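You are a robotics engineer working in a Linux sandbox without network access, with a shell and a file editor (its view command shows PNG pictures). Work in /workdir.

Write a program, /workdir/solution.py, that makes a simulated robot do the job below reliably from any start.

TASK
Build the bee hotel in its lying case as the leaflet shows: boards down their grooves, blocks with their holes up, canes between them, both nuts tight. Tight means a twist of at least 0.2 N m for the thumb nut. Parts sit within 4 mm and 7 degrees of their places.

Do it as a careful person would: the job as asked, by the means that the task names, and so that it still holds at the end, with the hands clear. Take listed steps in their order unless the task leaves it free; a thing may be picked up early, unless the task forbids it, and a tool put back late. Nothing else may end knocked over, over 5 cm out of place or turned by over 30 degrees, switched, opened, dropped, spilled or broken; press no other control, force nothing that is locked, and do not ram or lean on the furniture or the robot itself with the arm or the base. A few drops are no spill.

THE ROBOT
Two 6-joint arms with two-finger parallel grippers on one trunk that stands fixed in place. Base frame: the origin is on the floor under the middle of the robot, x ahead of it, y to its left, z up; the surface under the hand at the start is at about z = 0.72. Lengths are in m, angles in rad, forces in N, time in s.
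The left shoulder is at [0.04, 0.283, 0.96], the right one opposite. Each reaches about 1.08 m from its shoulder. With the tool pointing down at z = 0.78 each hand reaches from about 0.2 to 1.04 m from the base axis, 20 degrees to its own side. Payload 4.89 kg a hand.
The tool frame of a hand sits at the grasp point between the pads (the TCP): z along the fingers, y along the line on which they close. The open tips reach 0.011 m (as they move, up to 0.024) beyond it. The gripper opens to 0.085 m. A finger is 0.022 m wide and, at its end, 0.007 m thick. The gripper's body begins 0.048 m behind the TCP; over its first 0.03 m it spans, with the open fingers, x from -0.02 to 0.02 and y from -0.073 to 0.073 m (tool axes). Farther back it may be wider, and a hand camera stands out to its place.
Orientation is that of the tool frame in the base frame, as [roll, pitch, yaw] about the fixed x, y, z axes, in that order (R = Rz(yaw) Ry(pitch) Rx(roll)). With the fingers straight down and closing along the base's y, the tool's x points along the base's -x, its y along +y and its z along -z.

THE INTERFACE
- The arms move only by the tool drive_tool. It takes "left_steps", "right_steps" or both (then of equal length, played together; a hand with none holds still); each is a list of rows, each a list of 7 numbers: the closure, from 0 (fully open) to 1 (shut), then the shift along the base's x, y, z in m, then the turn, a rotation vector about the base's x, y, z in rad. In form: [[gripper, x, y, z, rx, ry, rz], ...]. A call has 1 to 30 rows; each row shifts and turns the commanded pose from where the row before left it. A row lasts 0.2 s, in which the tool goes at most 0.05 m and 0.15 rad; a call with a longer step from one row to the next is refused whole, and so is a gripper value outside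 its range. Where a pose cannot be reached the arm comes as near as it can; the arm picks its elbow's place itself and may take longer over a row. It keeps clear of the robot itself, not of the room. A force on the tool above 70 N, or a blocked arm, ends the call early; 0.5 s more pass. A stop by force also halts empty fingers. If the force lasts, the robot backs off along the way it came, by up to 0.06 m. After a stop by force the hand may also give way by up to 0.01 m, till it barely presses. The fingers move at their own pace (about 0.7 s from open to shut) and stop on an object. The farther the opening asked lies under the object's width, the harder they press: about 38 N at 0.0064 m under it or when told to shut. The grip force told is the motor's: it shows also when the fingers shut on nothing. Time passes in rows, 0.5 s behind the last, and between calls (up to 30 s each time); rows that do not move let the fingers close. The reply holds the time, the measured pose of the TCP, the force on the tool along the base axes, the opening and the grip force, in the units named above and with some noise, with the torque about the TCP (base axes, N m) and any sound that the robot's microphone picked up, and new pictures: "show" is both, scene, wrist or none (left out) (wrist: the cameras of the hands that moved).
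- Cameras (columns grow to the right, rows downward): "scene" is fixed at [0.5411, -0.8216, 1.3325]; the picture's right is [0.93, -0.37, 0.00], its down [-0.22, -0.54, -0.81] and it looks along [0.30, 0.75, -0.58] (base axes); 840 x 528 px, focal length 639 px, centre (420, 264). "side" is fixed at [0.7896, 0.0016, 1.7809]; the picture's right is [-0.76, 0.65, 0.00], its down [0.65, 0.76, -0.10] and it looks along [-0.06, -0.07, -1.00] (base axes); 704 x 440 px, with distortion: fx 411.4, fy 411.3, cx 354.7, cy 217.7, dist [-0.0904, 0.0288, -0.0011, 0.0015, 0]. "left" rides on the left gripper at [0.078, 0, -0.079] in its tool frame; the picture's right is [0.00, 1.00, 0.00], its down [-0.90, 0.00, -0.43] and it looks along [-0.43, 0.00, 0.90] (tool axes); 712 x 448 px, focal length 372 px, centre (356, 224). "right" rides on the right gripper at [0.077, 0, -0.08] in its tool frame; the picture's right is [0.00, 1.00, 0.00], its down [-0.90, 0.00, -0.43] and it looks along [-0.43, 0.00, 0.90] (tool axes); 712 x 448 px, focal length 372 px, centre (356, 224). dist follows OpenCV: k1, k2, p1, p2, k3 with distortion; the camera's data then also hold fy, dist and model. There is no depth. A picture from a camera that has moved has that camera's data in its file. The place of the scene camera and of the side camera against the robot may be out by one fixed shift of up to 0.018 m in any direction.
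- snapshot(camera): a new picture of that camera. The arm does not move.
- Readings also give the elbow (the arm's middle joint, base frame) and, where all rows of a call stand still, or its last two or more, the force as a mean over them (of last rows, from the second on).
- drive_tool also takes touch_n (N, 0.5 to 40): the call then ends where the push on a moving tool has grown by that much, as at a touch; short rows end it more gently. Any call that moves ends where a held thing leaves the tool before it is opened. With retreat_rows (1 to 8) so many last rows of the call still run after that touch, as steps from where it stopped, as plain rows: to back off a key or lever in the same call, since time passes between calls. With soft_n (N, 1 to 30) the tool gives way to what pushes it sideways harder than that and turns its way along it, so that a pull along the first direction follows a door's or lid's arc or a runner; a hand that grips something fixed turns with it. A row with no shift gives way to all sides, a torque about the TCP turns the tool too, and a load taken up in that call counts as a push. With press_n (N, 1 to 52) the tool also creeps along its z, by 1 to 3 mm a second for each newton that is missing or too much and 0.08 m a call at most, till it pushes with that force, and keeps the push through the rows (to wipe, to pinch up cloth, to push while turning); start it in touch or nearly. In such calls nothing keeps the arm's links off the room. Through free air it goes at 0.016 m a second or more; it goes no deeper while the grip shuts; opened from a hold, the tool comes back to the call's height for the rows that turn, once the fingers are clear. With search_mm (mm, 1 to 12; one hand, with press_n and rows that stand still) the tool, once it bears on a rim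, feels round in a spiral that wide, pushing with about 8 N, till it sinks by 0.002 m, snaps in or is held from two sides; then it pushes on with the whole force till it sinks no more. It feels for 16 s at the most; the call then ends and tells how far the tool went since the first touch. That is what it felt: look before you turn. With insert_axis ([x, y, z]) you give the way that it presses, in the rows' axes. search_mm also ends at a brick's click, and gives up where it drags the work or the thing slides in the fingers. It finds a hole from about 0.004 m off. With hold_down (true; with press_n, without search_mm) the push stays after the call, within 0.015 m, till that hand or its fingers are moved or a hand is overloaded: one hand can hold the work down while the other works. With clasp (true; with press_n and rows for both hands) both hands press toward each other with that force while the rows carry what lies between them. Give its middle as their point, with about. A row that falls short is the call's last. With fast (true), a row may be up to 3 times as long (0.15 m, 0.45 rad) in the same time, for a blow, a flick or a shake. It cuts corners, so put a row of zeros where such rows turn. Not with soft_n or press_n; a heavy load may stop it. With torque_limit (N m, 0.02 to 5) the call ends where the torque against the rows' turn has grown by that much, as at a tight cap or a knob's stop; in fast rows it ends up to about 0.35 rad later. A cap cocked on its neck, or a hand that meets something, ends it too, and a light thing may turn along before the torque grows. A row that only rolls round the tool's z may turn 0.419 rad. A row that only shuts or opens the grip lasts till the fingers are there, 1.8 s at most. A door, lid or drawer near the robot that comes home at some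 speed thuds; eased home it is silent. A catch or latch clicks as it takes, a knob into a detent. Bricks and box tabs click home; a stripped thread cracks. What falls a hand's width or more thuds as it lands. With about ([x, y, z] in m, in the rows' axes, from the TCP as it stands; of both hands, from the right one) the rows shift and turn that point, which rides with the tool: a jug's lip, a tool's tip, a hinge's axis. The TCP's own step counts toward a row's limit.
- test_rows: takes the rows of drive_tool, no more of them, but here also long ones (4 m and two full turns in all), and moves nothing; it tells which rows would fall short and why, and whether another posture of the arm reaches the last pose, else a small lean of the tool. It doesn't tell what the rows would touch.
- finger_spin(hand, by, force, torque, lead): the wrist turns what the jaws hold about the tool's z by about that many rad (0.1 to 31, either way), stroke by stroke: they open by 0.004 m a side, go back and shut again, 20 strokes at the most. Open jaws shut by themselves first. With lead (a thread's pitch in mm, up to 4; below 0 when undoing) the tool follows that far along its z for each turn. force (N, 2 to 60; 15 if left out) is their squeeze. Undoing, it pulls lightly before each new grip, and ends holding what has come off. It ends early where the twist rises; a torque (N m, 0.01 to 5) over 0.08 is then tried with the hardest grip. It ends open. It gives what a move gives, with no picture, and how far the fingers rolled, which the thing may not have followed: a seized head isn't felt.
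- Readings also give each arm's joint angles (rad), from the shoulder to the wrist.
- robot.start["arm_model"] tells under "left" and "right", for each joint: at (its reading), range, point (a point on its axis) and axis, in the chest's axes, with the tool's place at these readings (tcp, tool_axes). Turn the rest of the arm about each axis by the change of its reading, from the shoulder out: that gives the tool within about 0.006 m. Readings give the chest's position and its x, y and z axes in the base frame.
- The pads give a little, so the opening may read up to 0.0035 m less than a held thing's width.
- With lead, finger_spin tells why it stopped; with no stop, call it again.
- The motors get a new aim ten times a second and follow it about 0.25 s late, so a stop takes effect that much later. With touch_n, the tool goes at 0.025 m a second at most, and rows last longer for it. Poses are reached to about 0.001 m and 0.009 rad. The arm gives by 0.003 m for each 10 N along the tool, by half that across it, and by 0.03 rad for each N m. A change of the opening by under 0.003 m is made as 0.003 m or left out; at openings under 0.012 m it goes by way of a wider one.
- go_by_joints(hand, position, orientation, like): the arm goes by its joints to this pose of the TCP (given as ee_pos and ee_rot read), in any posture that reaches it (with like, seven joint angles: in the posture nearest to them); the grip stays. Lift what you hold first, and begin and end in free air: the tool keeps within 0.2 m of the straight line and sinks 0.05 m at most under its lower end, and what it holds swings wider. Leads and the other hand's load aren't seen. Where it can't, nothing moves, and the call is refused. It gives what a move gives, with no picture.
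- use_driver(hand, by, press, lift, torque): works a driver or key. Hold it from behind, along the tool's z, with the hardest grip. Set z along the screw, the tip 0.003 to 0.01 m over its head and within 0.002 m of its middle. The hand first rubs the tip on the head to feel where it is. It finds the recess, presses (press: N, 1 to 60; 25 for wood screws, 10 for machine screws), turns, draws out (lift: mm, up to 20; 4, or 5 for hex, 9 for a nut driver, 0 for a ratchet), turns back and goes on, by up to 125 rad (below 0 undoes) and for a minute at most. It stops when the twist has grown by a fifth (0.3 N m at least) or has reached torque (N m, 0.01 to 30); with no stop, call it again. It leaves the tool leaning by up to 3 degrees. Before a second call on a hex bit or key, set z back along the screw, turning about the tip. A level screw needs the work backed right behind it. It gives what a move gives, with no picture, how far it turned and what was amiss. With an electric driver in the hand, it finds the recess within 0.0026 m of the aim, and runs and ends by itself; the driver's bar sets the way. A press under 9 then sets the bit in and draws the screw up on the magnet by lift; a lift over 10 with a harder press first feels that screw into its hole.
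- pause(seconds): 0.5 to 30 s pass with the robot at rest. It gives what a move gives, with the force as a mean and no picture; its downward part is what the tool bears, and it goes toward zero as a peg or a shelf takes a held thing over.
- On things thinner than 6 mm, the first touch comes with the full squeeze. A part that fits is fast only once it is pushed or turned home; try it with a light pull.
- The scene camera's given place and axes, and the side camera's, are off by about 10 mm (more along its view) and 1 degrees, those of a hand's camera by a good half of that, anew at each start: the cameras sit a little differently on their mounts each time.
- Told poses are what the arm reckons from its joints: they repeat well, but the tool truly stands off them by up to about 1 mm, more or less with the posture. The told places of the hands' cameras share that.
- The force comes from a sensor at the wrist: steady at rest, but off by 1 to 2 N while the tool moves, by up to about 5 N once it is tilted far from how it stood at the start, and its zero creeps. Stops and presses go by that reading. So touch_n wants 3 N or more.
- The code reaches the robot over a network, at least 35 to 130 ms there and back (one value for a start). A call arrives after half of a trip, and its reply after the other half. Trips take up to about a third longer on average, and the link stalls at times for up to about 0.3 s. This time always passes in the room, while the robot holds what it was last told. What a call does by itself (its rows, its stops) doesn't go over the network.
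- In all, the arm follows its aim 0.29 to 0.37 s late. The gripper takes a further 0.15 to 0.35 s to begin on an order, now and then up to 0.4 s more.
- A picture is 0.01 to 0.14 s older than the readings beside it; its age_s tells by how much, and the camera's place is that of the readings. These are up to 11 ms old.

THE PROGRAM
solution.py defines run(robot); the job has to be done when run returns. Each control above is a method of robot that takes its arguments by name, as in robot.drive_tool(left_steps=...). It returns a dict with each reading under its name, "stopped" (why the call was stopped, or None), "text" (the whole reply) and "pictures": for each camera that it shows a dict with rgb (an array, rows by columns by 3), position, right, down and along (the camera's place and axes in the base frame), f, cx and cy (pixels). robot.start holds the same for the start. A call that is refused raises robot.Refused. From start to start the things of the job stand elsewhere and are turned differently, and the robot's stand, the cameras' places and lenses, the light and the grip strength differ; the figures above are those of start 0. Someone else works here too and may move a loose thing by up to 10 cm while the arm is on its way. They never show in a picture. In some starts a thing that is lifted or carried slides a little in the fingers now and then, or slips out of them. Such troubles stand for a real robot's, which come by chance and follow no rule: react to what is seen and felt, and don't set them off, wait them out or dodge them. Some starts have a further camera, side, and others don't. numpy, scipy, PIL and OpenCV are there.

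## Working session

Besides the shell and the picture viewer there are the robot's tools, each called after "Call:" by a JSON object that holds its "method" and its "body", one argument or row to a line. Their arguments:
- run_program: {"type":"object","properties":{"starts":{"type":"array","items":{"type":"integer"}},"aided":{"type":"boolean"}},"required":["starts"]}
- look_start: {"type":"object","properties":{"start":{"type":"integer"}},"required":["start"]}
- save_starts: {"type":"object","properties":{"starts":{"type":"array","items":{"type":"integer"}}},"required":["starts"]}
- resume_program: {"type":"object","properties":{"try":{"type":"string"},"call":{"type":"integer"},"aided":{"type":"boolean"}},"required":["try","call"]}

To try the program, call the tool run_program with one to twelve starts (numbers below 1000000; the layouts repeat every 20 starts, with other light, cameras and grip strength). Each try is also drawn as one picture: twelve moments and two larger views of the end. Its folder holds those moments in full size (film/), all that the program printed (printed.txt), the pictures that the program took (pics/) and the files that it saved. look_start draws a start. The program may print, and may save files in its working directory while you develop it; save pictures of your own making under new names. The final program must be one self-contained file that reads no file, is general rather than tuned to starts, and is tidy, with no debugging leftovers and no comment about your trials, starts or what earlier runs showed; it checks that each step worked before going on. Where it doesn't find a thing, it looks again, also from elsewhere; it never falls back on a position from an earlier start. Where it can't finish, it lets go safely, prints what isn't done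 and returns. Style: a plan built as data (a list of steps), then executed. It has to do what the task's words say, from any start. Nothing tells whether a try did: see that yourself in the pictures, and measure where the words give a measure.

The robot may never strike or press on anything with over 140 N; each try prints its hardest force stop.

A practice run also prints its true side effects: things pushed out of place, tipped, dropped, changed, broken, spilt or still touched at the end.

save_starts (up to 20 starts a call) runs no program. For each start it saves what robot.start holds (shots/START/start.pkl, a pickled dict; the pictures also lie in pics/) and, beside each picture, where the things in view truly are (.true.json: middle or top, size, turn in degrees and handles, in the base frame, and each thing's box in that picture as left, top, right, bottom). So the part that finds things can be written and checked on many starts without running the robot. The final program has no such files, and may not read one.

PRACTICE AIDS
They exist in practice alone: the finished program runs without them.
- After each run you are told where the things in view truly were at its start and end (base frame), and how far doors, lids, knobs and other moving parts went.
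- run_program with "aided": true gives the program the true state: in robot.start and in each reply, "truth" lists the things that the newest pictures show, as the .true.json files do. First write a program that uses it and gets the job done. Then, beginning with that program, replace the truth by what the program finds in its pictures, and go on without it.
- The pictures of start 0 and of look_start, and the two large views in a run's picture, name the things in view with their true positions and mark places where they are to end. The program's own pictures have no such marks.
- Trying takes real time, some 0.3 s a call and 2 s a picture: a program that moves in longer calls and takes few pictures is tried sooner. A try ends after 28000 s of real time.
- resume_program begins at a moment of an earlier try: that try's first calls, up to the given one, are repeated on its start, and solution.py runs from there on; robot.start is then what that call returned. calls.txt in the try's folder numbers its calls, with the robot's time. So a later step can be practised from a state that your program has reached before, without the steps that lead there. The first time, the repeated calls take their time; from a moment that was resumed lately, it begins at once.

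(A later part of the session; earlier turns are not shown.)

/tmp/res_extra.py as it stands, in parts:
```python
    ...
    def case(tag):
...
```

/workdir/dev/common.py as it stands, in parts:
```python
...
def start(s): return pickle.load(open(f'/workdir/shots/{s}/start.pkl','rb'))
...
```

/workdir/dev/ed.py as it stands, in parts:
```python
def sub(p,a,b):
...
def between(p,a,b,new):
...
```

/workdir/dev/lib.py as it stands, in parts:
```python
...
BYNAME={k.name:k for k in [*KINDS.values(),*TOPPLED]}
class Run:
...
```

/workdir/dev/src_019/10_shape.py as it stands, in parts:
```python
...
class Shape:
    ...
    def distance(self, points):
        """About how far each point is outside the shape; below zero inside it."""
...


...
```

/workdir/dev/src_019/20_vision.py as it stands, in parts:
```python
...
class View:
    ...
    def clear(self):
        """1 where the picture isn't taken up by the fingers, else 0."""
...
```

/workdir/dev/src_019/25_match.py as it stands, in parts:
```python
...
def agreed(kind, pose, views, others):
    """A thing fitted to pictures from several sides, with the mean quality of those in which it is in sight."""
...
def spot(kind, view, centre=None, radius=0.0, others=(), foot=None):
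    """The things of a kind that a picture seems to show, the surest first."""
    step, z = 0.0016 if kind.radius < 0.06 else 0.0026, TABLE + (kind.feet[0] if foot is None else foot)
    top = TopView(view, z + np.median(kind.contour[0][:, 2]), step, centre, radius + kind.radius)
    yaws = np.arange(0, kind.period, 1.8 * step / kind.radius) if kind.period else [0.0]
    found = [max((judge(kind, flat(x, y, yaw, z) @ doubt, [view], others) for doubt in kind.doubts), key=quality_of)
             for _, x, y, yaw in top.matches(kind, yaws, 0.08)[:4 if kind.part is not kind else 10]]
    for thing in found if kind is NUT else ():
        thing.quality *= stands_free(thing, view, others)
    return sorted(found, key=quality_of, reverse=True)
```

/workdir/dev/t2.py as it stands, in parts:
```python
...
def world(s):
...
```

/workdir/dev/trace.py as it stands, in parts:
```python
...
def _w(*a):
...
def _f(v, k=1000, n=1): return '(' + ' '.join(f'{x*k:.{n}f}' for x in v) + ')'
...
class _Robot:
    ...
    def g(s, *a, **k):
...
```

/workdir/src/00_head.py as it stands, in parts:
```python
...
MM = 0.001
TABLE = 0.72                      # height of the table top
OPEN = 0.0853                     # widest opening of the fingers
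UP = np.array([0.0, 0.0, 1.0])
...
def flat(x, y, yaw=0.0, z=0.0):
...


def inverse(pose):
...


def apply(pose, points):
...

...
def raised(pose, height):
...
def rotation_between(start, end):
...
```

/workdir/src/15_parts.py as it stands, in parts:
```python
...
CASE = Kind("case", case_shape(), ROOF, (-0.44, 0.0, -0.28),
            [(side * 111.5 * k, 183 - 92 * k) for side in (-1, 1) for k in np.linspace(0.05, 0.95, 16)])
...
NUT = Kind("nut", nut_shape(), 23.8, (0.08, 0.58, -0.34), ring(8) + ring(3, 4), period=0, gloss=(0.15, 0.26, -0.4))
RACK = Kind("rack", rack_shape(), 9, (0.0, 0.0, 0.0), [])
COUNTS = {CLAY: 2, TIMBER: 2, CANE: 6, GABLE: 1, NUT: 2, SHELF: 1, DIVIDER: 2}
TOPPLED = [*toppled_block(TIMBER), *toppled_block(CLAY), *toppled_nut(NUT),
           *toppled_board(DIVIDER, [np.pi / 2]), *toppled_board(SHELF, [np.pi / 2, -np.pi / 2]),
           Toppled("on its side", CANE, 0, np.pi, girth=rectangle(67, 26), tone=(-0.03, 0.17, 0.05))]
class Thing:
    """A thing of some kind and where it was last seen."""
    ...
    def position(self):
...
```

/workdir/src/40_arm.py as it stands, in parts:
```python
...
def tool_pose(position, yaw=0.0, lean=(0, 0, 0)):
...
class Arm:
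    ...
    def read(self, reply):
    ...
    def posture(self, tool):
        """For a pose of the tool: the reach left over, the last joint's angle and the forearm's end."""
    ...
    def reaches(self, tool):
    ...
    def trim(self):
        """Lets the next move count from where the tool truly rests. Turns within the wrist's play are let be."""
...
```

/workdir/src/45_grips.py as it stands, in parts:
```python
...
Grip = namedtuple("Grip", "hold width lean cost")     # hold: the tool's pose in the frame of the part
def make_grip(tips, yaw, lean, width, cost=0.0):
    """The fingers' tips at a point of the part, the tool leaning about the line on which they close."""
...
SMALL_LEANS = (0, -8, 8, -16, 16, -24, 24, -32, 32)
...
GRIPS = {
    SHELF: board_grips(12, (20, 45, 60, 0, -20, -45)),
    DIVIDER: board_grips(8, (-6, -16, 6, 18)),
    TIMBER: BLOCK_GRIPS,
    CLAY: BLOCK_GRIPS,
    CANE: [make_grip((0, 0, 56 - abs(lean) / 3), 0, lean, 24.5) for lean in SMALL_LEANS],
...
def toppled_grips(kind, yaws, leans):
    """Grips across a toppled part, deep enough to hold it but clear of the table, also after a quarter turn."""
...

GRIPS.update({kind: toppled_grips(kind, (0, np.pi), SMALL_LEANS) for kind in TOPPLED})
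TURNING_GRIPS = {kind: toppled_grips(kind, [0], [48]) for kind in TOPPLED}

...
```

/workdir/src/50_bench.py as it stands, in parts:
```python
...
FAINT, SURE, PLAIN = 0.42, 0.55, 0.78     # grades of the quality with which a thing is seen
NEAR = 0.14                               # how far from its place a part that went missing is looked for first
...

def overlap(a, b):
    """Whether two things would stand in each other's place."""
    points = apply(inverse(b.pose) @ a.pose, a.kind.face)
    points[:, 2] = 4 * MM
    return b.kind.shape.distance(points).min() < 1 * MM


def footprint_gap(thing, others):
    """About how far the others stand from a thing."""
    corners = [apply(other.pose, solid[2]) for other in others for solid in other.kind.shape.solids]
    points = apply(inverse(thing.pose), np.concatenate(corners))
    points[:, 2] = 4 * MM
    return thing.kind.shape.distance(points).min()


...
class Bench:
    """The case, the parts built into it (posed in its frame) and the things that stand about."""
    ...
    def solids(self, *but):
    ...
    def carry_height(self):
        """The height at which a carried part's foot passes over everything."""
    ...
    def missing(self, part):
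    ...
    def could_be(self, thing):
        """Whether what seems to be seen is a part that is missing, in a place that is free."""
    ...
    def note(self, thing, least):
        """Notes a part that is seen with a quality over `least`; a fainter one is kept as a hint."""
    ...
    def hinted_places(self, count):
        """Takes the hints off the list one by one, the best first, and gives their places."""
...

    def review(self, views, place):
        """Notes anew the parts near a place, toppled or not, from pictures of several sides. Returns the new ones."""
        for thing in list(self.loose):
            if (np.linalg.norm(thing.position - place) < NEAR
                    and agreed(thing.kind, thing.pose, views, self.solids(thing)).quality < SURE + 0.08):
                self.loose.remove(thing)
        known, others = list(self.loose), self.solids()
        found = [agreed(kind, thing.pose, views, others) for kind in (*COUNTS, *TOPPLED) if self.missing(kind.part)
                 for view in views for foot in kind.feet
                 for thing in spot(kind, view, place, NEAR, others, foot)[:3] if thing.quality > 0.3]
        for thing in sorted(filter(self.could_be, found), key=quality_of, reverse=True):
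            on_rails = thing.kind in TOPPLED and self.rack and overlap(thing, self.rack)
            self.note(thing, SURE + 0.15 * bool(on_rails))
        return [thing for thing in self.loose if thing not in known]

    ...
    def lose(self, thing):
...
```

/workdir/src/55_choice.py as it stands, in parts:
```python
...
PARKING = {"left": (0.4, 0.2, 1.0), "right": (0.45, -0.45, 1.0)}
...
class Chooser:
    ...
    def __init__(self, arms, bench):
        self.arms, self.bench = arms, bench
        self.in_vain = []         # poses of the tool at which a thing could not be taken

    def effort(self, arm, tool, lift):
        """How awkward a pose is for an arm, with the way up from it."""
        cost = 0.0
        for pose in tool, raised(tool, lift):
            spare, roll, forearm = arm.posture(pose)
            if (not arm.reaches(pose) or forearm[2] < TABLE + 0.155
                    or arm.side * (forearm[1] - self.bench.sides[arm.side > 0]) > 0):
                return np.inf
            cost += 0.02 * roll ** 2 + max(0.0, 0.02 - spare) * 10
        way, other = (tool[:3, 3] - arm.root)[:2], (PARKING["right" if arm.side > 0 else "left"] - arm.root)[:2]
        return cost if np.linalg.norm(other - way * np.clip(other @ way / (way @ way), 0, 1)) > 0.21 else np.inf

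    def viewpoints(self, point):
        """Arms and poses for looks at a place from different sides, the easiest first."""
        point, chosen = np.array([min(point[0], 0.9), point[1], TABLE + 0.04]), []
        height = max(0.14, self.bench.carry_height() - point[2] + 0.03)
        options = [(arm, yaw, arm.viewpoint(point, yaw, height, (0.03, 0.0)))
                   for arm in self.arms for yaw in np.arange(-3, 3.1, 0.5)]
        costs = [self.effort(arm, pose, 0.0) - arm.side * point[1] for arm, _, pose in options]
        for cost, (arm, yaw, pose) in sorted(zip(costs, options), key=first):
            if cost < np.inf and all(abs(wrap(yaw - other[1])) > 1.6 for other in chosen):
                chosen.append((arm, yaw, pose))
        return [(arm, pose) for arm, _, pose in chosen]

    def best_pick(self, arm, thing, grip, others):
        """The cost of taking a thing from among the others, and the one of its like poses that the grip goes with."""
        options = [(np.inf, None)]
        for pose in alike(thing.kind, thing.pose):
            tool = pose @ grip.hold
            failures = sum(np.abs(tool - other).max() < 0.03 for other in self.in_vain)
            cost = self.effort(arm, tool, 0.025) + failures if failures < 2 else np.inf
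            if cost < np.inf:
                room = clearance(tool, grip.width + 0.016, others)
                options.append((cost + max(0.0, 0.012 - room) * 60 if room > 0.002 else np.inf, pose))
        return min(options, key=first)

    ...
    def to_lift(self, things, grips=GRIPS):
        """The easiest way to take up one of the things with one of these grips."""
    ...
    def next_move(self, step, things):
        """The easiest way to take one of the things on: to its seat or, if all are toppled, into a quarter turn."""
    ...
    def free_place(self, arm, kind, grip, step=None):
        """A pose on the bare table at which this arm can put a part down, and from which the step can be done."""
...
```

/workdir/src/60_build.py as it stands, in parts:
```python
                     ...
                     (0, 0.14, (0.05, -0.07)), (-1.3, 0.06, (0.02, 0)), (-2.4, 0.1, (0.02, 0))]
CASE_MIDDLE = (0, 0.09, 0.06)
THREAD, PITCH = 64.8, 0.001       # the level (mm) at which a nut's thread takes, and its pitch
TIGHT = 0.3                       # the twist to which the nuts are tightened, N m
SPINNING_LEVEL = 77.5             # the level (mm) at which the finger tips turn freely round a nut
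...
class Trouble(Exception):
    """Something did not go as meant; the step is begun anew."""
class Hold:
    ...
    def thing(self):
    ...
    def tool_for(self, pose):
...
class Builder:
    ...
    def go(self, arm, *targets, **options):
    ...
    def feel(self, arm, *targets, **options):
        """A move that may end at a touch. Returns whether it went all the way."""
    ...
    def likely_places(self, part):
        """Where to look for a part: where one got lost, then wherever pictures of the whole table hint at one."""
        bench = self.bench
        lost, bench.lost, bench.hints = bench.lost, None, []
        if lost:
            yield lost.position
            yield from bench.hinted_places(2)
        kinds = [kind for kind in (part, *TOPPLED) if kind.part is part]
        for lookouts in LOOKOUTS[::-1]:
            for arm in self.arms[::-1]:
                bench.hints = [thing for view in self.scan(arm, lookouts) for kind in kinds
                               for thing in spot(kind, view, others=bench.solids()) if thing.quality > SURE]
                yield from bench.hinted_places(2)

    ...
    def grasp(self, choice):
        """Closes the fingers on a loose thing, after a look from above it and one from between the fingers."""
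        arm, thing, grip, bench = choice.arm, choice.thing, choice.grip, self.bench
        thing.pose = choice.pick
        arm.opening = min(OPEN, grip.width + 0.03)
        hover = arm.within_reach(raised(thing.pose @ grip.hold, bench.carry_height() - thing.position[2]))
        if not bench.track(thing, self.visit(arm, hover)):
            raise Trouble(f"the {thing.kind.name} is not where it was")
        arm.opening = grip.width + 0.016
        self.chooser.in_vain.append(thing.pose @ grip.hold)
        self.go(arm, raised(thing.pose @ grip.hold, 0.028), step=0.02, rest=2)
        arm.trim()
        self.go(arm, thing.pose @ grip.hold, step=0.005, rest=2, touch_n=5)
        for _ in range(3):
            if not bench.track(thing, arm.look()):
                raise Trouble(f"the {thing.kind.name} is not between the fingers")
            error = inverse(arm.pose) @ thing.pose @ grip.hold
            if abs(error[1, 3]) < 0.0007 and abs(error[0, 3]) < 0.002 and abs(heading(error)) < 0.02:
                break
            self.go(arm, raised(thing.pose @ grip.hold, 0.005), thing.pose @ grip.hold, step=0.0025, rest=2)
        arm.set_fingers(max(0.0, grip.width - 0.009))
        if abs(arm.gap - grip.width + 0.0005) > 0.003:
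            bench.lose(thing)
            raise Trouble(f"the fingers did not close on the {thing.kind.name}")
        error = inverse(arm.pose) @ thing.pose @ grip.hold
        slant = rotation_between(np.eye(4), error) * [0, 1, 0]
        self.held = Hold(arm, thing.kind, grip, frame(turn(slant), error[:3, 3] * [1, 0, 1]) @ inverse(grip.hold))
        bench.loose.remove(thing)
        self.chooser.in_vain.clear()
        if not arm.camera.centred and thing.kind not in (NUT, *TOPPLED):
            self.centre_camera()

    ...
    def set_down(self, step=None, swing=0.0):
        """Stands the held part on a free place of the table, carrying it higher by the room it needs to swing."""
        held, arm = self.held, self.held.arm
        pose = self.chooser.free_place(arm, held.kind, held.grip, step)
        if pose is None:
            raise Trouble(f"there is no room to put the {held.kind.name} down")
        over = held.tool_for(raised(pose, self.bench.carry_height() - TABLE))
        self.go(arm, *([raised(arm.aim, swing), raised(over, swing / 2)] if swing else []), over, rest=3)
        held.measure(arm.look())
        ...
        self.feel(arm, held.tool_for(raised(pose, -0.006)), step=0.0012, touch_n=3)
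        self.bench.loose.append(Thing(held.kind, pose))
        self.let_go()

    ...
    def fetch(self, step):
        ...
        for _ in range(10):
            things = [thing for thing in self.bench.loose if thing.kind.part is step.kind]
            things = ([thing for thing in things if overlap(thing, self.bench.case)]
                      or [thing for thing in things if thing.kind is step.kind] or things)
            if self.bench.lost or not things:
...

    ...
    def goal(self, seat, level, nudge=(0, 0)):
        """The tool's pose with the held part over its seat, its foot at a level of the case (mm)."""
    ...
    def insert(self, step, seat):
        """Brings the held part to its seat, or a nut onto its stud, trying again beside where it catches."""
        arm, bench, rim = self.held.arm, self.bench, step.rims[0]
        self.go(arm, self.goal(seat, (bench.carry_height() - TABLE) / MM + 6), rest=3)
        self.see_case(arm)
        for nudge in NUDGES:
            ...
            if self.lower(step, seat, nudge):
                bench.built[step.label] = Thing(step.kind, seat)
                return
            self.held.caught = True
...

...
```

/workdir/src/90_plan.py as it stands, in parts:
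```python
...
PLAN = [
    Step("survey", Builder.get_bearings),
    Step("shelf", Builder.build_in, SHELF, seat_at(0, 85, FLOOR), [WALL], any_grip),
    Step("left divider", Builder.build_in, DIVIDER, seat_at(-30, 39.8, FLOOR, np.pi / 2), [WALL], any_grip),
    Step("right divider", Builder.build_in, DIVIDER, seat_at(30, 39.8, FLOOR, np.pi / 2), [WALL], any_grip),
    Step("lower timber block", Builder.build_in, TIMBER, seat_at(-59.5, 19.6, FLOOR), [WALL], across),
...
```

```bash
cd /workdir/dev && cat > t.py <<'E'
from lib import *
R=Run('022_start246'); m=R.meta[-1]; S=start(6)
class Rb: start=S; Refused=Exception
B=Builder(Rb); b=B.bench; b.case=Thing(CASE,m['case']); b.rack=Thing(RACK,m['rack']); b.sides=m['sides']; b.built={k:Thing(BYNAME[t[0]],t[1]) for k,t in m['built'].items()}
b.loose=[Thing(BYNAME[t[0]],t[1]) for t in m['loose']]; k=BYNAME[m['held'][0]]; g=Grip(*m['held'][3]); print(k.name,g.lean)
step=[s for s in PLAN if s.label=='sixth cane'][0]
p=B.chooser.free_place(B.left,k,g,step); t=Thing(k,p); b.loose.append(t); c=B.chooser.next_move(step,[t]); tool=c.pick@c.grip.hold
print(c.arm.name,c.cost,tool[:3,3],tool[:3,3]-.2422*tool[:3,2],c.arm.posture(tool), c.arm.root)
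for a in B.arms: print(a.posture(tool_pose(PARKING[a.name])))
E
python t.py; grep -h "would meet" ../runs/0[12]*/log.txt | cut -c1-60,120-300 | sort | uniq -c | sort -rn | head
```

```text
cane on its side 0.0
right 3.6543408703452105 [0.578 0.037 0.745] [0.422 0.127 0.907] (np.float64(0.26480763590655576), np.float64(1.957732786389001), array([ 0.448, -0.035,  0.879])) [ 0.06 -0.42  0.96]
(np.float64(0.41778388292643326), np.float64(0.2391440764341893), array([0.335, 0.353, 1.242]))
(np.float64(0.42806112024118326), np.float64(0.4247747292937021), array([ 0.304, -0.53 ,  1.242]))
      1 [ 370  659.9]   r n5  (570.5 5.5 842.9) e (-7.6 -31.4 12.0) nd out of reach, approached as far as the arm can: row 1 (row 1: the arm would meet the other arm; short by 0.017 m and 0.087 rad)
      1 [ 369  659.0]   r n5  (570.5 5.5 842.9) e (-7.6 -31.4 12.0) nd out of reach, approached as far as the arm can: row 1 (row 1: the arm would meet the other arm; short by 0.017 m and 0.087 rad)
      1 [ 368  658.1]   r n5  (570.5 5.5 842.9) e (-7.6 -31.4 12.0) nd out of reach, approached as far as the arm can: row 1 (row 1: the arm would meet the other arm; short by 0.017 m and 0.087 rad)
      1 [ 367  657.2]   r n5  (570.5 5.5 842.9) e (-7.6 -31.4 12.0) nd out of reach, approached as far as the arm can: row 1 (row 1: the arm would meet the other arm; short by 0.017 m and 0.087 rad)
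      1 [ 366  656.2]   r n5  (570.5 5.5 842.9) e (-7.6 -31.4 12.0) nd out of reach, approached as far as the arm can: row 1 (row 1: the arm would meet the other arm; short by 0.017 m and 0.087 rad)
      1 [ 365  655.3]   r n5  (570.5 5.5 842.9) e (-7.6 -31.4 12.0) nd out of reach, approached as far as the arm can: row 1 (row 1: the arm would meet the other arm; short by 0.017 m and 0.087 rad)
      1 [ 364  654.4]   r n29  (570.6 5.6 842.9) e (-7.5 -31.3 12.0)and out of reach, approached as far as the arm can: row 25 (row 25: the arm would meet the other arm; short by 0.014 m and 0.07 rad)
```

```bash
cd /workdir/dev && cat > t.py <<'E'
from ed import *
sub('src/45_grips.py','''GRIPS.update({kind: toppled_grips(kind, (0, np.pi), SMALL_LEANS) for kind in TOPPLED})
''','''def endwise_grips(kind):
    """Grips on the ends of a toppled part that is short enough for them."""
    return [make_grip((0, 0, max(1.5 + 11 * np.sin(np.radians(abs(lean))), kind.size[2] - 20)),
                      yaw, lean, kind.better.height / MM, 1.0)
            for yaw in (-np.pi / 2, np.pi / 2) for lean in SMALL_LEANS if kind.better.height < 0.067]


GRIPS.update({kind: toppled_grips(kind, (0, np.pi), SMALL_LEANS) + endwise_grips(kind) for kind in TOPPLED})
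''')
sub('src/55_choice.py','''        self.in_vain = []         # poses of the tool at which a thing could not be taken
''','''        self.in_vain = []         # poses of the tool at which something was begun and not finished
''')
between('src/55_choice.py','''        cost = 0.0
        for pose in tool, raised''','''    def viewpoints''','''        cost = 2.0 * sum(np.abs(tool - other).max() < 0.03 for other in self.in_vain)
        if cost > 4 or not self.passes_other_hand(arm, tool):
            return np.inf
        for pose in tool, raised(tool, lift):
            spare, roll, forearm = arm.posture(pose)
            if (not arm.reaches(pose) or forearm[2] < TABLE + 0.155
                    or arm.side * (forearm[1] - self.bench.sides[arm.side > 0]) > 0):
                return np.inf
            cost += 0.02 * roll ** 2 + max(0.0, 0.02 - spare) * 10
        return cost

    @staticmethod
    def passes_other_hand(arm, tool):
        other = (PARKING["right" if arm.side > 0 else "left"] - arm.root)[:2]
        ways = (apply(tool, [(0, 0, 0), (0, 0, -arm.WRIST[2])]) - arm.root)[:, :2]
        return all(np.linalg.norm(other - way * np.clip(other @ way / (way @ way), 0, 1)) > 0.21 for way in ways)

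''')
sub('src/55_choice.py','''            failures = sum(np.abs(tool - other).max() < 0.03 for other in self.in_vain)
            cost = self.effort(arm, tool, 0.025) + failures if failures < 2 else np.inf
''','''            cost = self.effort(arm, tool, 0.025)
''')
sub('src/60_build.py','''        self.chooser.in_vain.append(thing.pose @ grip.hold)
        self.go(arm, raised(thing.pose @ grip.hold, 0.028), step=0.02, rest=2)
        arm.trim()
        self.go(arm, thing.pose @ grip.hold, step=0.005, rest=2, touch_n=5)
''','''        self.go(arm, raised(thing.pose @ grip.hold, 0.028), step=0.02, rest=2)
        arm.trim()
        if not self.feel(arm, thing.pose @ grip.hold, step=0.005, rest=2, touch_n=5):
            bench.lose(thing)
            raise Trouble(f"the fingers do not get down around the {thing.kind.name}")
''')
sub('src/60_build.py','''        thing.pose = choice.pick
        arm.opening''','''        thing.pose = choice.pick
        self.chooser.in_vain.append(thing.pose @ grip.hold)
        arm.opening''')
sub('src/60_build.py','''        self.chooser.in_vain.clear()
''','''        self.chooser.in_vain.pop()
''')
sub('src/60_build.py','''        over = held.tool_for(raised(pose, self.bench.carry_height() - TABLE))
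''','''        self.chooser.in_vain.append(pose @ held.grip.hold)
        over = held.tool_for(raised(pose, self.bench.carry_height() - TABLE))
''')
sub('src/60_build.py','''        self.bench.loose.append(Thing(held.kind, pose))
''','''        self.chooser.in_vain.pop()
        self.bench.loose.append(Thing(held.kind, pose))
''')
sub('src/60_build.py','''        arm, bench, rim = self.held.arm, self.bench, step.rims[0]
''','''        arm, bench, rim = self.held.arm, self.bench, step.rims[0]
        self.chooser.in_vain.append(bench.case.pose @ seat @ self.held.grip.hold)
''')
sub('src/60_build.py','''                bench.built[step.label] = Thing(step.kind, seat)
''','''                self.chooser.in_vain.pop()
                bench.built[step.label] = Thing(step.kind, seat)
''')
E
python t.py; cat > t23.py <<'E'
# toppled nuts/canes lying close to the case: can they be lifted?
from t2 import *
import collections
rng=np.random.default_rng(1); res=collections.defaultdict(list)
for n in range(int(sys.argv[1])):
  for k in [k for k in TOPPLED if k.name in ('nut on its side','cane on its side')]+[NUT]:
    s=rng.integers(20); B=world(s); b=B.bench; C=B.chooser; b.loose=[]
    while 1:
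        t=Thing(k,b.case.pose@flat(rng.uniform(-.17,.17),rng.uniform(-.07,.25),rng.uniform(0,6.28)))
        d=CASE.shape.distance(apply(inverse(b.case.pose)@t.pose,k.corners*[1,1,0]+.004*UP)).min()
        if .001<d<.04: break
    res[k.name].append((round(d*1e3),C.to_lift([t]).arm is not None))
for k,v in res.items(): print(k,np.mean([o for _,o in v]).round(2),sorted(d for d,o in v if not o))
E
python t23.py 40 & python t2.py | cut -c1-110; wait
```

```text
nut on its side 0.92 [7, 10, 12]
cane on its side 0.95 [13, 31]
nut 1.0 []
0 shel:l10 clay:RELAYr16[ 0.56 -0.06] nut:RELAYl8[0.59 0.03] 5s
1 DRAG12/21 shel:l15 divi:l20 nut:RELAYl8[0.59 0.03] 7s
2  4s
3 nut:RELAYl8[0.59 0.06] 5s
4 shel:l5 divi:l10 nut:RELAYl8[0.59 0.03] 5s
5  5s
6  5s
7 shel:l5 nut:RELAYl0[0.59 0.03] 5s
8 clay:RELAYr8[ 0.56 -0.03] nut:RELAYr8[ 0.59 -0.03] 6s
9 nut:RELAYl8[0.59 0.03] 6s
10 nut:RELAYl8[0.53 0.03] 5s
11  5s
12 nut:RELAYr8[0.59 0.06] nut:RELAYl16[0.59 0.06] 6s
13 DRAG0/14 shel:l10 divi:l10 clay:RELAYr8[ 0.59 -0.03] cane:RELAYl0[0.59 0.03] nut:RELAYl8[0.59 0.03] 8s
14 shel:RELAYl10[ 0.5 -0. ] divi:l5 nut:RELAYr8[ 0.59 -0.03] nut:RELAYl8[0.59 0.03] 6s
15  4s
16  5s
17 shel:l15 nut:RELAYl8[0.59 0.03] 4s
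18  5s
19 nut:RELAYl8[0.59 0.03] 6s
```

```bash
cd /workdir/dev && grep -n "overlap" ../src/*.py && cat > t.py <<'E'
from ed import *
between('src/50_bench.py','def overlap(a, b):','def footprint_gap','''def overlap(a, b):
    """Whether one thing's foot would be in the other thing."""
    foot = a.kind.face * [1, 1, 0] + 0.006 * UP
    return b.kind.shape.distance(apply(inverse(b.pose) @ a.pose, foot)).min() < 1 * MM


def is_over(a, b):
    return overlap(Thing(a.kind, raised(a.pose, TABLE - a.position[2])), b)


''')
sub('src/50_bench.py','''RISES =''','''CASE_MIDDLE = (0, 0.09, 0.06)
LEDGES = (0.008, 0.058, 0.073)            # heights at which a part that falls onto the case may come to rest
RISES =''')
sub('src/60_build.py','''CASE_MIDDLE = (0, 0.09, 0.06)
''','')
between('src/50_bench.py','''        known, others = list(self.loose), self.solids()
''','''        return [thing for thing in self.loose if thing not in known]''','''        known, others = list(self.loose), self.solids()
        found = [agreed(kind, thing.pose, views, others) for kind in (*COUNTS, *TOPPLED) if self.missing(kind.part)
                 for view in views for thing in self.sightings(kind, view, place) if thing.quality > 0.3]
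        for thing in sorted(filter(self.could_be, found), key=quality_of, reverse=True):
            among_rails = thing.kind in TOPPLED and self.rack and is_over(thing, self.rack)
            self.note(thing, SURE + 0.15 * bool(among_rails))
''')
sub('src/50_bench.py','''    def review(self, views, place):''','''    def sightings(self, kind, view, place):
        """What a picture seems to show of a kind near a place, on the table or on the case."""
        others, middle = self.solids(), apply(self.case.pose, CASE_MIDDLE)
        for foot in kind.feet:
            yield from spot(kind, view, place, NEAR, others, foot)[:3]
        for ledge in LEDGES if np.linalg.norm((middle - place)[:2]) < NEAR + 0.08 else ():
            found = spot(kind, view, middle, 0.1, others, ledge)
            yield from [thing for thing in found if is_over(thing, self.case) and self.could_be(thing)][:2]

    def review(self, views, place):''')
sub('src/60_build.py','if overlap(thing, self.bench.case)]','if is_over(thing, self.bench.case)]')
sub('src/60_build.py','''            yield from bench.hinted_places(2)
        kinds''','''            yield from bench.hinted_places(2)
            yield apply(bench.case.pose, CASE_MIDDLE)
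        kinds''')
sub('src/25_match.py','''    for thing in found if kind is NUT else ():
''','''    for thing in found if kind is NUT and z == TABLE else ():
''')
E
python t.py; cat > x8.py <<'E'

# ---- injected drops over the case
_insert = Builder.insert
def _insert2(s, step, seat):
    if 'rng' not in _S:
        r = _S['rng'] = np.random.default_rng(int(abs(s.bench.case.position[0]) * 1e7))
        _S['victims'] = {'left nut', 'right nut'} | set(r.choice([x.label for x in PLAN[4:15]], r.choice([0, 1, 1]), False))
    if step.label in _S['victims']:
        _S['victims'].remove(step.label); arm, r = s.held.arm, _S['rng']
        way = arm.between(arm.aim, s.goal(seat, (s.bench.carry_height() - TABLE) / MM + 6), 0.04, 0.135)
        far = r.uniform(0.03, 0.16); k = max([0] + [i for i, p in enumerate(way) if np.linalg.norm(p[:3, 3] - way[-1][:3, 3]) > far])
        ps = [arm.aim, *way, way[-1], way[-1]]; w = s.held.grip.width
        rows = [[1 - (arm.opening if i < k else w + .01) / OPEN, *map(float, b[:3, 3] - a[:3, 3]), *map(float, rotation_between(a, b))] for i, (a, b) in enumerate(zip(ps, ps[1:]))]
        for i in range(0, len(rows), 30): arm.read(arm.robot.drive_tool(**{arm.name + '_steps': rows[i:i + 30]}))
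        arm.opening = w + .01; s.bench.lost, s.held = s.held.thing, None
        _w('DROP', step.label, _f(s.bench.lost.position, 1000, 0)); raise Trouble('dropped')
    return _insert(s, step, seat)
Builder.insert = _insert2
_review = Bench.review
def _review2(s, v, p):
    r = _review(s, v, p); c = inverse(s.case.pose)
    _w('TRUTH', [(t['name'][-6:], *[round(x * 1e3) for x in t['centre']], t['tilt']) for t in _S.get('truth') or [] if t['name'].endswith('nut') or t['name'].split()[-1] in ('cane', 'block', 'divider', 'shelf', 'gable') and (3 < t['tilt'] < 177 or t['centre'][2] > .765)]); return r
Bench.review = _review2
E
cd ..; dev/mk.sh dev/trace.py dev/x8.py && python -c "import solution" && rm -f log.txt
```

```text
../src/50_bench.py:9:def overlap(a, b):
../src/50_bench.py:117:                and not any(overlap(thing, other) for other in self.things(self.rack)))
../src/50_bench.py:154:            on_rails = thing.kind in TOPPLED and self.rack and overlap(thing, self.rack)
../src/60_build.py:288:            things = ([thing for thing in things if overlap(thing, self.bench.case)]
```

Call:
{"method": "run_program", "body": {
  "starts": [2,3,5,6,10,12,29,38],
  "aided": true
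}}

```text
start 2: the program ran to its end; ended at 792 s after 437 calls; force stops 0; side effects: none; picture: runs/023_start2/film.png
truly, at the start (base frame, m): hotel case middle [0.792, -0.129, 0.754], turned -94.0 degrees; grooved shelf middle [0.925, 0.186, 0.75], turned -96.0 degrees; divider middle [0.884, 0.251, 0.75], turned -96.0 degrees; divider middle [0.871, 0.132, 0.75], turned -96.0 degrees; timber block middle [0.813, -0.313, 0.752], turned -72.0 degrees; timber block middle [0.749, -0.382, 0.752], turned -97.0 degrees; clay block middle [0.877, -0.298, 0.752], turned -94.0 degrees; clay block middle [0.894, -0.407, 0.752], turned -107.0 degrees; bamboo cane middle [0.642, 0.025, 0.753], turned -57.0 degrees; bamboo cane middle [0.71, 0.084, 0.753], turned -119.0 degrees; bamboo cane middle [0.809, 0.115, 0.753], turned -170.0 degrees; bamboo cane middle [0.83, 0.03, 0.753], turned -124.0 degrees; bamboo cane middle [0.585, 0.122, 0.753], turned -102.0 degrees; bamboo cane middle [0.646, 0.107, 0.753], turned -90.0 degrees; yellow gable middle [0.511, -0.278, 0.733], turned 62.0 degrees; thumb nut middle [0.76, 0.264, 0.732], turned -72.0 degrees
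truly, at the end (base frame, m): hotel case middle [0.792, -0.129, 0.754], turned -94.0 degrees; grooved shelf middle [0.788, -0.129, 0.753], turned -94.0 degrees; divider middle [0.745, -0.096, 0.753], turned 176.0 degrees; divider middle [0.741, -0.156, 0.753], turned 176.0 degrees; timber block middle [0.727, -0.065, 0.76], turned -94.0 degrees; timber block middle [0.758, -0.187, 0.76], turned -94.0 degrees; clay block middle [0.766, -0.068, 0.76], turned -94.0 degrees; clay block middle [0.718, -0.183, 0.76], turned -94.0 degrees; bamboo cane middle [0.743, -0.113, 0.761], turned -95.0 degrees; bamboo cane middle [0.715, -0.136, 0.761], turned 175.0 degrees; bamboo cane middle [0.769, -0.115, 0.761], turned 133.0 degrees; bamboo cane middle [0.768, -0.141, 0.761], turned -68.0 degrees; bamboo cane middle [0.718, -0.111, 0.761], turned -170.0 degrees; bamboo cane middle [0.742, -0.138, 0.761], turned 60.0 degrees; yellow gable middle [0.835, -0.133, 0.783], turned -94.0 degrees; thumb nut middle [0.76, 0.264, 0.732], turned -72.0 degrees
third cane: dropped
left nut: dropped
left nut: the left nut is out of reach
left nut: the left nut is out of reach
left nut: the left nut is out of reach
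left nut: the left nut is out of reach
left nut: the left nut is out of reach
left nut: the left nut is out of reach
Not done: left nut, right nut
troubles [252, 429, 436, 436, 436, 436, 436, 436] built 14

start 3: the program ran to its end; ended at 1525 s after 605 calls; force stops 1, the hardest at 70 N; side effects: none; picture: runs/023_start3/film.png
truly, at the start (base frame, m): hotel case middle [0.688, -0.105, 0.754], turned -88.0 degrees; grooved shelf middle [0.815, 0.148, 0.75], turned -90.0 degrees; divider middle [0.768, 0.208, 0.75], turned -90.0 degrees; divider middle [0.767, 0.088, 0.75], turned -90.0 degrees; timber block middle [0.769, -0.274, 0.752], turned -37.0 degrees; timber block middle [0.828, -0.393, 0.752], turned -134.0 degrees; clay block middle [0.844, -0.224, 0.752], turned -102.0 degrees; clay block middle [0.848, -0.303, 0.752], turned 103.0 degrees; bamboo cane middle [0.634, 0.077, 0.753], turned -63.0 degrees; bamboo cane middle [0.722, 0.087, 0.753], turned -96.0 degrees; bamboo cane middle [0.582, 0.118, 0.753], turned -78.0 degrees; bamboo cane middle [0.706, 0.133, 0.753], turned -76.0 degrees; bamboo cane middle [0.671, 0.242, 0.753], turned -105.0 degrees; bamboo cane middle [0.717, 0.178, 0.753], turned -86.0 degrees; yellow gable middle [0.606, -0.328, 0.733], turned -81.0 degrees; thumb nut middle [0.815, 0.322, 0.732], turned -109.0 degrees
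truly, at the end (base frame, m): hotel case middle [0.687, -0.105, 0.754], turned -91.0 degrees; grooved shelf middle [0.683, -0.105, 0.753], turned -91.0 degrees; divider middle [0.639, -0.074, 0.753], turned 179.0 degrees; divider middle [0.638, -0.134, 0.753], turned 179.0 degrees; timber block middle [0.619, -0.043, 0.76], turned -91.0 degrees; timber block middle [0.657, -0.164, 0.76], turned -91.0 degrees; clay block middle [0.658, -0.045, 0.76], turned -91.0 degrees; clay block middle [0.617, -0.163, 0.76], turned 89.0 degrees; bamboo cane middle [0.637, -0.117, 0.761], turned -87.0 degrees; bamboo cane middle [0.639, -0.091, 0.761], turned -123.0 degrees; bamboo cane middle [0.664, -0.118, 0.761], turned -141.0 degrees; bamboo cane middle [0.611, -0.117, 0.761], turned -124.0 degrees; bamboo cane middle [0.611, -0.091, 0.761], turned 179.0 degrees; bamboo cane middle [0.665, -0.092, 0.761], turned -60.0 degrees; yellow gable middle [0.731, -0.106, 0.783], turned -91.0 degrees; thumb nut middle [0.724, 0.323, 0.732], turned -94.0 degrees
lower timber block: dropped
left nut: dropped
left nut: the nut is not between the fingers
right nut: the fingers do not get down around the nut on its side
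right nut: the fingers do not get down around the nut on its rim
right nut: the nut on its rim is not where it was
right nut: the right hand did not get there (stopped in row 6 (right hand): the held thing left the tool; the commanded pose is now the measured one)
right nut: the fingers do not get down around the nut on its rim
right nut: the fingers do not get down around the nut on its rim
right nut: the right hand did not get there (stopped in row 9 (right hand): the force on the tool passed its limit at 70 N (the readings are from after the stop); the commanded pose is now the measured one)
Not done: right nut
troubles [127, 386, 413, 534, 548, 561, 572, 579, 593, 604] built 15

start 5: the program ran to its end; ended at 1191 s after 494 calls; force stops 0; side effects: none; picture: runs/023_start5/film.png
truly, at the start (base frame, m): hotel case middle [0.759, -0.067, 0.754], turned -80.0 degrees; grooved shelf middle [0.896, 0.205, 0.75], turned -86.0 degrees; divider middle [0.844, 0.261, 0.75], turned -86.0 degrees; divider middle [0.853, 0.141, 0.75], turned -86.0 degrees; timber block middle [0.778, -0.252, 0.752], turned -60.0 degrees; timber block middle [0.792, -0.347, 0.752], turned -72.0 degrees; clay block middle [0.902, -0.246, 0.752], turned -109.0 degrees; clay block middle [0.884, -0.337, 0.752], turned -122.0 degrees; bamboo cane middle [0.585, 0.029, 0.753], turned -103.0 degrees; bamboo cane middle [0.686, 0.131, 0.753], turned -92.0 degrees; bamboo cane middle [0.587, 0.144, 0.753], turned -81.0 degrees; bamboo cane middle [0.785, 0.166, 0.753], turned -107.0 degrees; bamboo cane middle [0.691, 0.213, 0.753], turned 9.0 degrees; bamboo cane middle [0.763, 0.279, 0.753], turned -79.0 degrees; yellow gable middle [0.639, -0.318, 0.733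], turned -8.0 degrees; thumb nut middle [0.696, 0.336, 0.732], turned -102.0 degrees
truly, at the end (base frame, m): hotel case middle [0.758, -0.067, 0.754], turned -80.0 degrees; grooved shelf middle [0.754, -0.068, 0.753], turned -80.0 degrees; divider middle [0.704, -0.046, 0.753], turned 10.0 degrees; divider middle [0.715, -0.105, 0.753], turned 10.0 degrees; timber block middle [0.68, -0.02, 0.76], turned -80.0 degrees; timber block middle [0.739, -0.13, 0.76], turned -80.0 degrees; clay block middle [0.718, -0.013, 0.76], turned -80.0 degrees; clay block middle [0.7, -0.137, 0.76], turned -80.0 degrees; bamboo cane middle [0.711, -0.087, 0.761], turned -114.0 degrees; bamboo cane middle [0.707, -0.062, 0.761], turned -116.0 degrees; bamboo cane middle [0.736, -0.082, 0.761], turned -125.0 degrees; bamboo cane middle [0.685, -0.091, 0.761], turned -169.0 degrees; bamboo cane middle [0.733, -0.057, 0.761], turned -39.0 degrees; bamboo cane middle [0.681, -0.066, 0.761], turned -138.0 degrees; yellow gable middle [0.8, -0.059, 0.783], turned -80.0 degrees; thumb nut middle [0.756, -0.042, 0.791], turned 149.0 degrees
left nut: dropped
right nut: dropped
right nut: the right nut is out of reach
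right nut: the right nut is out of reach
right nut: the right nut is out of reach
right nut: the right nut is out of reach
right nut: the right nut is out of reach
right nut: the right nut is out of reach
Not done: right nut
troubles [368, 485, 493, 493, 493, 493, 493, 493] built 15

start 6: the program ran to its end; ended at 1586 s after 584 calls; force stops 0; side effects: none; picture: runs/023_start6/film.png
truly, at the start (base frame, m): hotel case middle [0.805, -0.048, 0.754], turned -96.0 degrees; grooved shelf middle [0.888, 0.223, 0.75], turned -95.0 degrees; divider middle [0.846, 0.287, 0.75], turned -95.0 degrees; divider middle [0.835, 0.168, 0.75], turned -95.0 degrees; timber block middle [0.766, -0.253, 0.752], turned -60.0 degrees; timber block middle [0.822, -0.366, 0.752], turned -94.0 degrees; clay block middle [0.917, -0.219, 0.752], turned -87.0 degrees; clay block middle [0.891, -0.329, 0.752], turned -107.0 degrees; bamboo cane middle [0.609, 0.013, 0.753], turned -54.0 degrees; bamboo cane middle [0.668, 0.126, 0.753], turned -76.0 degrees; bamboo cane middle [0.777, 0.138, 0.753], turned 136.0 degrees; bamboo cane middle [0.648, 0.223, 0.753], turned 153.0 degrees; bamboo cane middle [0.598, 0.251, 0.753], turned -102.0 degrees; bamboo cane middle [0.701, 0.238, 0.753], turned -85.0 degrees; yellow gable middle [0.632, -0.276, 0.733], turned 46.0 degrees; thumb nut middle [0.762, 0.315, 0.732], turned -9.0 degrees
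truly, at the end (base frame, m): hotel case middle [0.803, -0.049, 0.754], turned -96.0 degrees; grooved shelf middle [0.799, -0.047, 0.753], turned -96.0 degrees; divider middle [0.757, -0.013, 0.753], turned 174.0 degrees; divider middle [0.751, -0.073, 0.753], turned 174.0 degrees; timber block middle [0.74, 0.019, 0.76], turned -96.0 degrees; timber block middle [0.767, -0.104, 0.76], turned -96.0 degrees; clay block middle [0.779, 0.014, 0.76], turned -96.0 degrees; clay block middle [0.727, -0.1, 0.76], turned -96.0 degrees; bamboo cane middle [0.753, -0.056, 0.761], turned -56.0 degrees; bamboo cane middle [0.756, -0.03, 0.761], turned -63.0 degrees; bamboo cane middle [0.778, -0.059, 0.761], turned 73.0 degrees; bamboo cane middle [0.725, -0.052, 0.761], turned 88.0 degrees; bamboo cane middle [0.729, -0.027, 0.761], turned -178.0 degrees; bamboo cane middle [0.781, -0.033, 0.761], turned -147.0 degrees; yellow gable middle [0.847, -0.053, 0.783], turned -96.0 degrees; thumb nut middle [0.819, -0.093, 0.79], turned -167.0 degrees
left nut: dropped
left nut: the nut slipped from the fingers
left nut: the nut slipped from the fingers
right nut: dropped
The bee hotel is built.
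troubles [359, 410, 424, 530] built 16

start 10: the program ran to its end; ended at 2005 s after 782 calls; force stops 0; side effects: none; picture: runs/023_start10/film.png
truly, at the start (base frame, m): hotel case middle [0.718, -0.067, 0.754], turned -87.0 degrees; grooved shelf middle [0.897, 0.203, 0.75], turned -91.0 degrees; divider middle [0.85, 0.264, 0.75], turned -91.0 degrees; divider middle [0.848, 0.144, 0.75], turned -91.0 degrees; timber block middle [0.815, -0.256, 0.752], turned -73.0 degrees; timber block middle [0.817, -0.334, 0.752], turned -84.0 degrees; clay block middle [0.888, -0.255, 0.752], turned -91.0 degrees; clay block middle [0.875, -0.366, 0.752], turned -94.0 degrees; bamboo cane middle [0.687, 0.093, 0.753], turned -4.0 degrees; bamboo cane middle [0.878, 0.042, 0.753], turned -81.0 degrees; bamboo cane middle [0.633, 0.167, 0.753], turned -114.0 degrees; bamboo cane middle [0.768, 0.124, 0.753], turned -90.0 degrees; bamboo cane middle [0.725, 0.236, 0.753], turned -99.0 degrees; bamboo cane middle [0.781, 0.254, 0.753], turned -59.0 degrees; yellow gable middle [0.653, -0.318, 0.733], turned 29.0 degrees; thumb nut middle [0.853, 0.38, 0.732], turned 51.0 degrees
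truly, at the end (base frame, m): hotel case middle [0.717, -0.067, 0.754], turned -90.0 degrees; grooved shelf middle [0.713, -0.067, 0.753], turned -90.0 degrees; divider middle [0.667, -0.037, 0.753], turned 0.0 degrees; divider middle [0.667, -0.097, 0.753], turned 0.0 degrees; timber block middle [0.648, -0.008, 0.76], turned -90.0 degrees; timber block middle [0.687, -0.126, 0.76], turned -90.0 degrees; clay block middle [0.687, -0.008, 0.76], turned -90.0 degrees; clay block middle [0.648, -0.127, 0.76], turned -90.0 degrees; bamboo cane middle [0.694, -0.08, 0.761], turned -61.0 degrees; bamboo cane middle [0.668, -0.055, 0.761], turned -54.0 degrees; bamboo cane middle [0.667, -0.08, 0.761], turned 162.0 degrees; bamboo cane middle [0.642, -0.08, 0.761], turned -170.0 degrees; bamboo cane middle [0.693, -0.054, 0.761], turned -160.0 degrees; bamboo cane middle [0.641, -0.055, 0.761], turned -132.0 degrees; yellow gable middle [0.761, -0.067, 0.783], turned -90.0 degrees; thumb nut middle [0.738, -0.025, 0.79], turned -103.0 degrees
lower clay block: the clay block slipped from the fingers
third cane: the cane slipped from the fingers
sixth cane: dropped
gable: the gable slipped from the fingers
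gable: the gable is not between the fingers
left nut: dropped
left nut: the nut slipped from the fingers
right nut: dropped
right nut: the nut on its side slipped from the fingers
The bee hotel is built.
troubles [206, 289, 415, 500, 515, 555, 588, 656, 706] built 16

start 12: the program ran to its end; ended at 1452 s after 770 calls; force stops 0; side effects: none; picture: runs/023_start12/film.png
truly, at the start (base frame, m): hotel case middle [0.689, -0.131, 0.754], turned -91.0 degrees; grooved shelf middle [0.836, 0.156, 0.75], turned -99.0 degrees; divider middle [0.798, 0.223, 0.75], turned -99.0 degrees; divider middle [0.779, 0.105, 0.75], turned -99.0 degrees; timber block middle [0.761, -0.31, 0.752], turned -56.0 degrees; timber block middle [0.759, -0.42, 0.752], turned 44.0 degrees; clay block middle [0.86, -0.312, 0.752], turned -90.0 degrees; clay block middle [0.844, -0.385, 0.752], turned -110.0 degrees; bamboo cane middle [0.658, 0.028, 0.753], turned -91.0 degrees; bamboo cane middle [0.629, 0.084, 0.753], turned -77.0 degrees; bamboo cane middle [0.588, 0.133, 0.753], turned -138.0 degrees; bamboo cane middle [0.682, 0.136, 0.753], turned -95.0 degrees; bamboo cane middle [0.584, 0.23, 0.753], turned -87.0 degrees; bamboo cane middle [0.699, 0.207, 0.753], turned -123.0 degrees; yellow gable middle [0.542, -0.377, 0.733], turned -92.0 degrees; thumb nut middle [0.657, 0.354, 0.732], turned -147.0 degrees
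truly, at the end (base frame, m): hotel case middle [0.689, -0.131, 0.754], turned -91.0 degrees; grooved shelf middle [0.686, -0.13, 0.753], turned -91.0 degrees; divider middle [0.641, -0.099, 0.753], turned 179.0 degrees; divider middle [0.64, -0.16, 0.753], turned 179.0 degrees; timber block middle [0.621, -0.069, 0.76], turned -91.0 degrees; timber block middle [0.658, -0.189, 0.76], turned 89.0 degrees; clay block middle [0.66, -0.071, 0.76], turned -91.0 degrees; clay block middle [0.619, -0.188, 0.76], turned -91.0 degrees; bamboo cane middle [0.59, 0.059, 0.753], turned -128.0 degrees; bamboo cane middle [0.667, -0.143, 0.761], turned -128.0 degrees; bamboo cane middle [0.613, -0.141, 0.761], turned 160.0 degrees; bamboo cane middle [0.642, -0.128, 0.762], turned 150.0 degrees; bamboo cane middle [0.614, -0.116, 0.761], turned -161.0 degrees; bamboo cane middle [0.667, -0.116, 0.761], turned -175.0 degrees; yellow gable middle [0.542, -0.377, 0.733], turned -92.0 degrees; thumb nut middle [0.657, 0.354, 0.732], turned -147.0 degrees
third cane: dropped
third cane: no cane is to be seen
fifth cane: the fifth cane does not go in
fifth cane: the fifth cane does not go in
fifth cane: the fifth cane does not go in
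fifth cane: the fifth cane does not go in
fifth cane: the fifth cane does not go in
fifth cane: the fifth cane does not go in
fifth cane: the fifth cane does not go in
Not done: fifth cane, sixth cane, gable, left nut, right nut
troubles [265, 383, 467, 515, 565, 612, 661, 711, 760] built 11

start 29: the program ran to its end; ended at 1421 s after 569 calls; force stops 0; side effects: none; picture: runs/023_start29/film.png
truly, at the start (base frame, m): hotel case middle [0.754, -0.165, 0.754], turned -100.0 degrees; grooved shelf middle [0.913, 0.1, 0.75], turned -101.0 degrees; divider middle [0.877, 0.168, 0.75], turned -101.0 degrees; divider middle [0.854, 0.05, 0.75], turned -101.0 degrees; timber block middle [0.766, -0.352, 0.752], turned -63.0 degrees; timber block middle [0.799, -0.46, 0.752], turned -95.0 degrees; clay block middle [0.914, -0.31, 0.752], turned -79.0 degrees; clay block middle [0.918, -0.428, 0.752], turned -107.0 degrees; bamboo cane middle [0.598, -0.011, 0.753], turned 135.0 degrees; bamboo cane middle [0.736, 0.012, 0.753], turned -83.0 degrees; bamboo cane middle [0.656, 0.059, 0.753], turned -87.0 degrees; bamboo cane middle [0.707, 0.058, 0.753], turned -111.0 degrees; bamboo cane middle [0.657, 0.016, 0.753], turned -91.0 degrees; bamboo cane middle [0.762, 0.074, 0.753], turned 87.0 degrees; yellow gable middle [0.69, -0.49, 0.733], turned -107.0 degrees; thumb nut middle [0.695, 0.248, 0.732], turned -59.0 degrees
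truly, at the end (base frame, m): hotel case middle [0.754, -0.166, 0.754], turned -100.0 degrees; grooved shelf middle [0.75, -0.165, 0.753], turned -100.0 degrees; divider middle [0.711, -0.127, 0.753], turned 170.0 degrees; divider middle [0.7, -0.187, 0.753], turned -10.0 degrees; timber block middle [0.715, -0.219, 0.76], turned -100.0 degrees; timber block middle [0.697, -0.095, 0.76], turned -100.0 degrees; clay block middle [0.735, -0.102, 0.76], turned -100.0 degrees; clay block middle [0.677, -0.212, 0.76], turned -100.0 degrees; bamboo cane middle [0.703, -0.17, 0.761], turned 119.0 degrees; bamboo cane middle [0.709, -0.145, 0.761], turned -111.0 degrees; bamboo cane middle [0.677, -0.164, 0.761], turned -82.0 degrees; bamboo cane middle [0.733, -0.148, 0.761], turned -158.0 degrees; bamboo cane middle [0.729, -0.173, 0.761], turned -54.0 degrees; bamboo cane middle [0.682, -0.139, 0.761], turned 118.0 degrees; yellow gable middle [0.798, -0.174, 0.783], turned -100.0 degrees; thumb nut middle [0.782, -0.128, 0.79], turned -64.0 degrees
lower timber block: the timber block is not where it was
upper timber block: the timber block is not between the fingers
left nut: dropped
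right nut: dropped
The bee hotel is built.
troubles [112, 146, 385, 488] built 16

start 38: the program ran to its end; ended at 1401 s after 538 calls; force stops 0; side effects: none; picture: runs/023_start38/film.png
truly, at the start (base frame, m): hotel case middle [0.689, -0.054, 0.754], turned -97.0 degrees; grooved shelf middle [0.84, 0.23, 0.75], turned -93.0 degrees; divider middle [0.796, 0.293, 0.75], turned -93.0 degrees; divider middle [0.789, 0.173, 0.75], turned -93.0 degrees; timber block middle [0.732, -0.247, 0.752], turned -89.0 degrees; timber block middle [0.733, -0.33, 0.752], turned -57.0 degrees; clay block middle [0.841, -0.258, 0.752], turned -110.0 degrees; clay block middle [0.825, -0.371, 0.752], turned 86.0 degrees; bamboo cane middle [0.662, 0.129, 0.753], turned 80.0 degrees; bamboo cane middle [0.842, 0.033, 0.753], turned -118.0 degrees; bamboo cane middle [0.587, 0.153, 0.753], turned -122.0 degrees; bamboo cane middle [0.718, 0.149, 0.753], turned -127.0 degrees; bamboo cane middle [0.67, 0.19, 0.753], turned -82.0 degrees; bamboo cane middle [0.683, 0.244, 0.753], turned -99.0 degrees; yellow gable middle [0.504, -0.322, 0.733], turned 93.0 degrees; thumb nut middle [0.657, 0.303, 0.732], turned 115.0 degrees
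truly, at the end (base frame, m): hotel case middle [0.686, -0.053, 0.754], turned -99.0 degrees; grooved shelf middle [0.683, -0.052, 0.753], turned -99.0 degrees; divider middle [0.643, -0.015, 0.753], turned 171.0 degrees; divider middle [0.633, -0.075, 0.753], turned -9.0 degrees; timber block middle [0.648, -0.107, 0.76], turned -99.0 degrees; timber block middle [0.627, 0.017, 0.76], turned -98.0 degrees; clay block middle [0.666, 0.011, 0.76], turned -99.0 degrees; clay block middle [0.609, -0.101, 0.76], turned 81.0 degrees; bamboo cane middle [0.64, -0.033, 0.761], turned 94.0 degrees; bamboo cane middle [0.636, -0.058, 0.761], turned -124.0 degrees; bamboo cane middle [0.609, -0.053, 0.761], turned 171.0 degrees; bamboo cane middle [0.662, -0.062, 0.761], turned -90.0 degrees; bamboo cane middle [0.664, -0.036, 0.761], turned -144.0 degrees; bamboo cane middle [0.614, -0.028, 0.761], turned 141.0 degrees; yellow gable middle [0.729, -0.06, 0.783], turned -99.0 degrees; thumb nut middle [0.7, -0.097, 0.79], turned -141.0 degrees
left nut: dropped
right nut: dropped
The bee hotel is built.
troubles [378, 469] built 16
```

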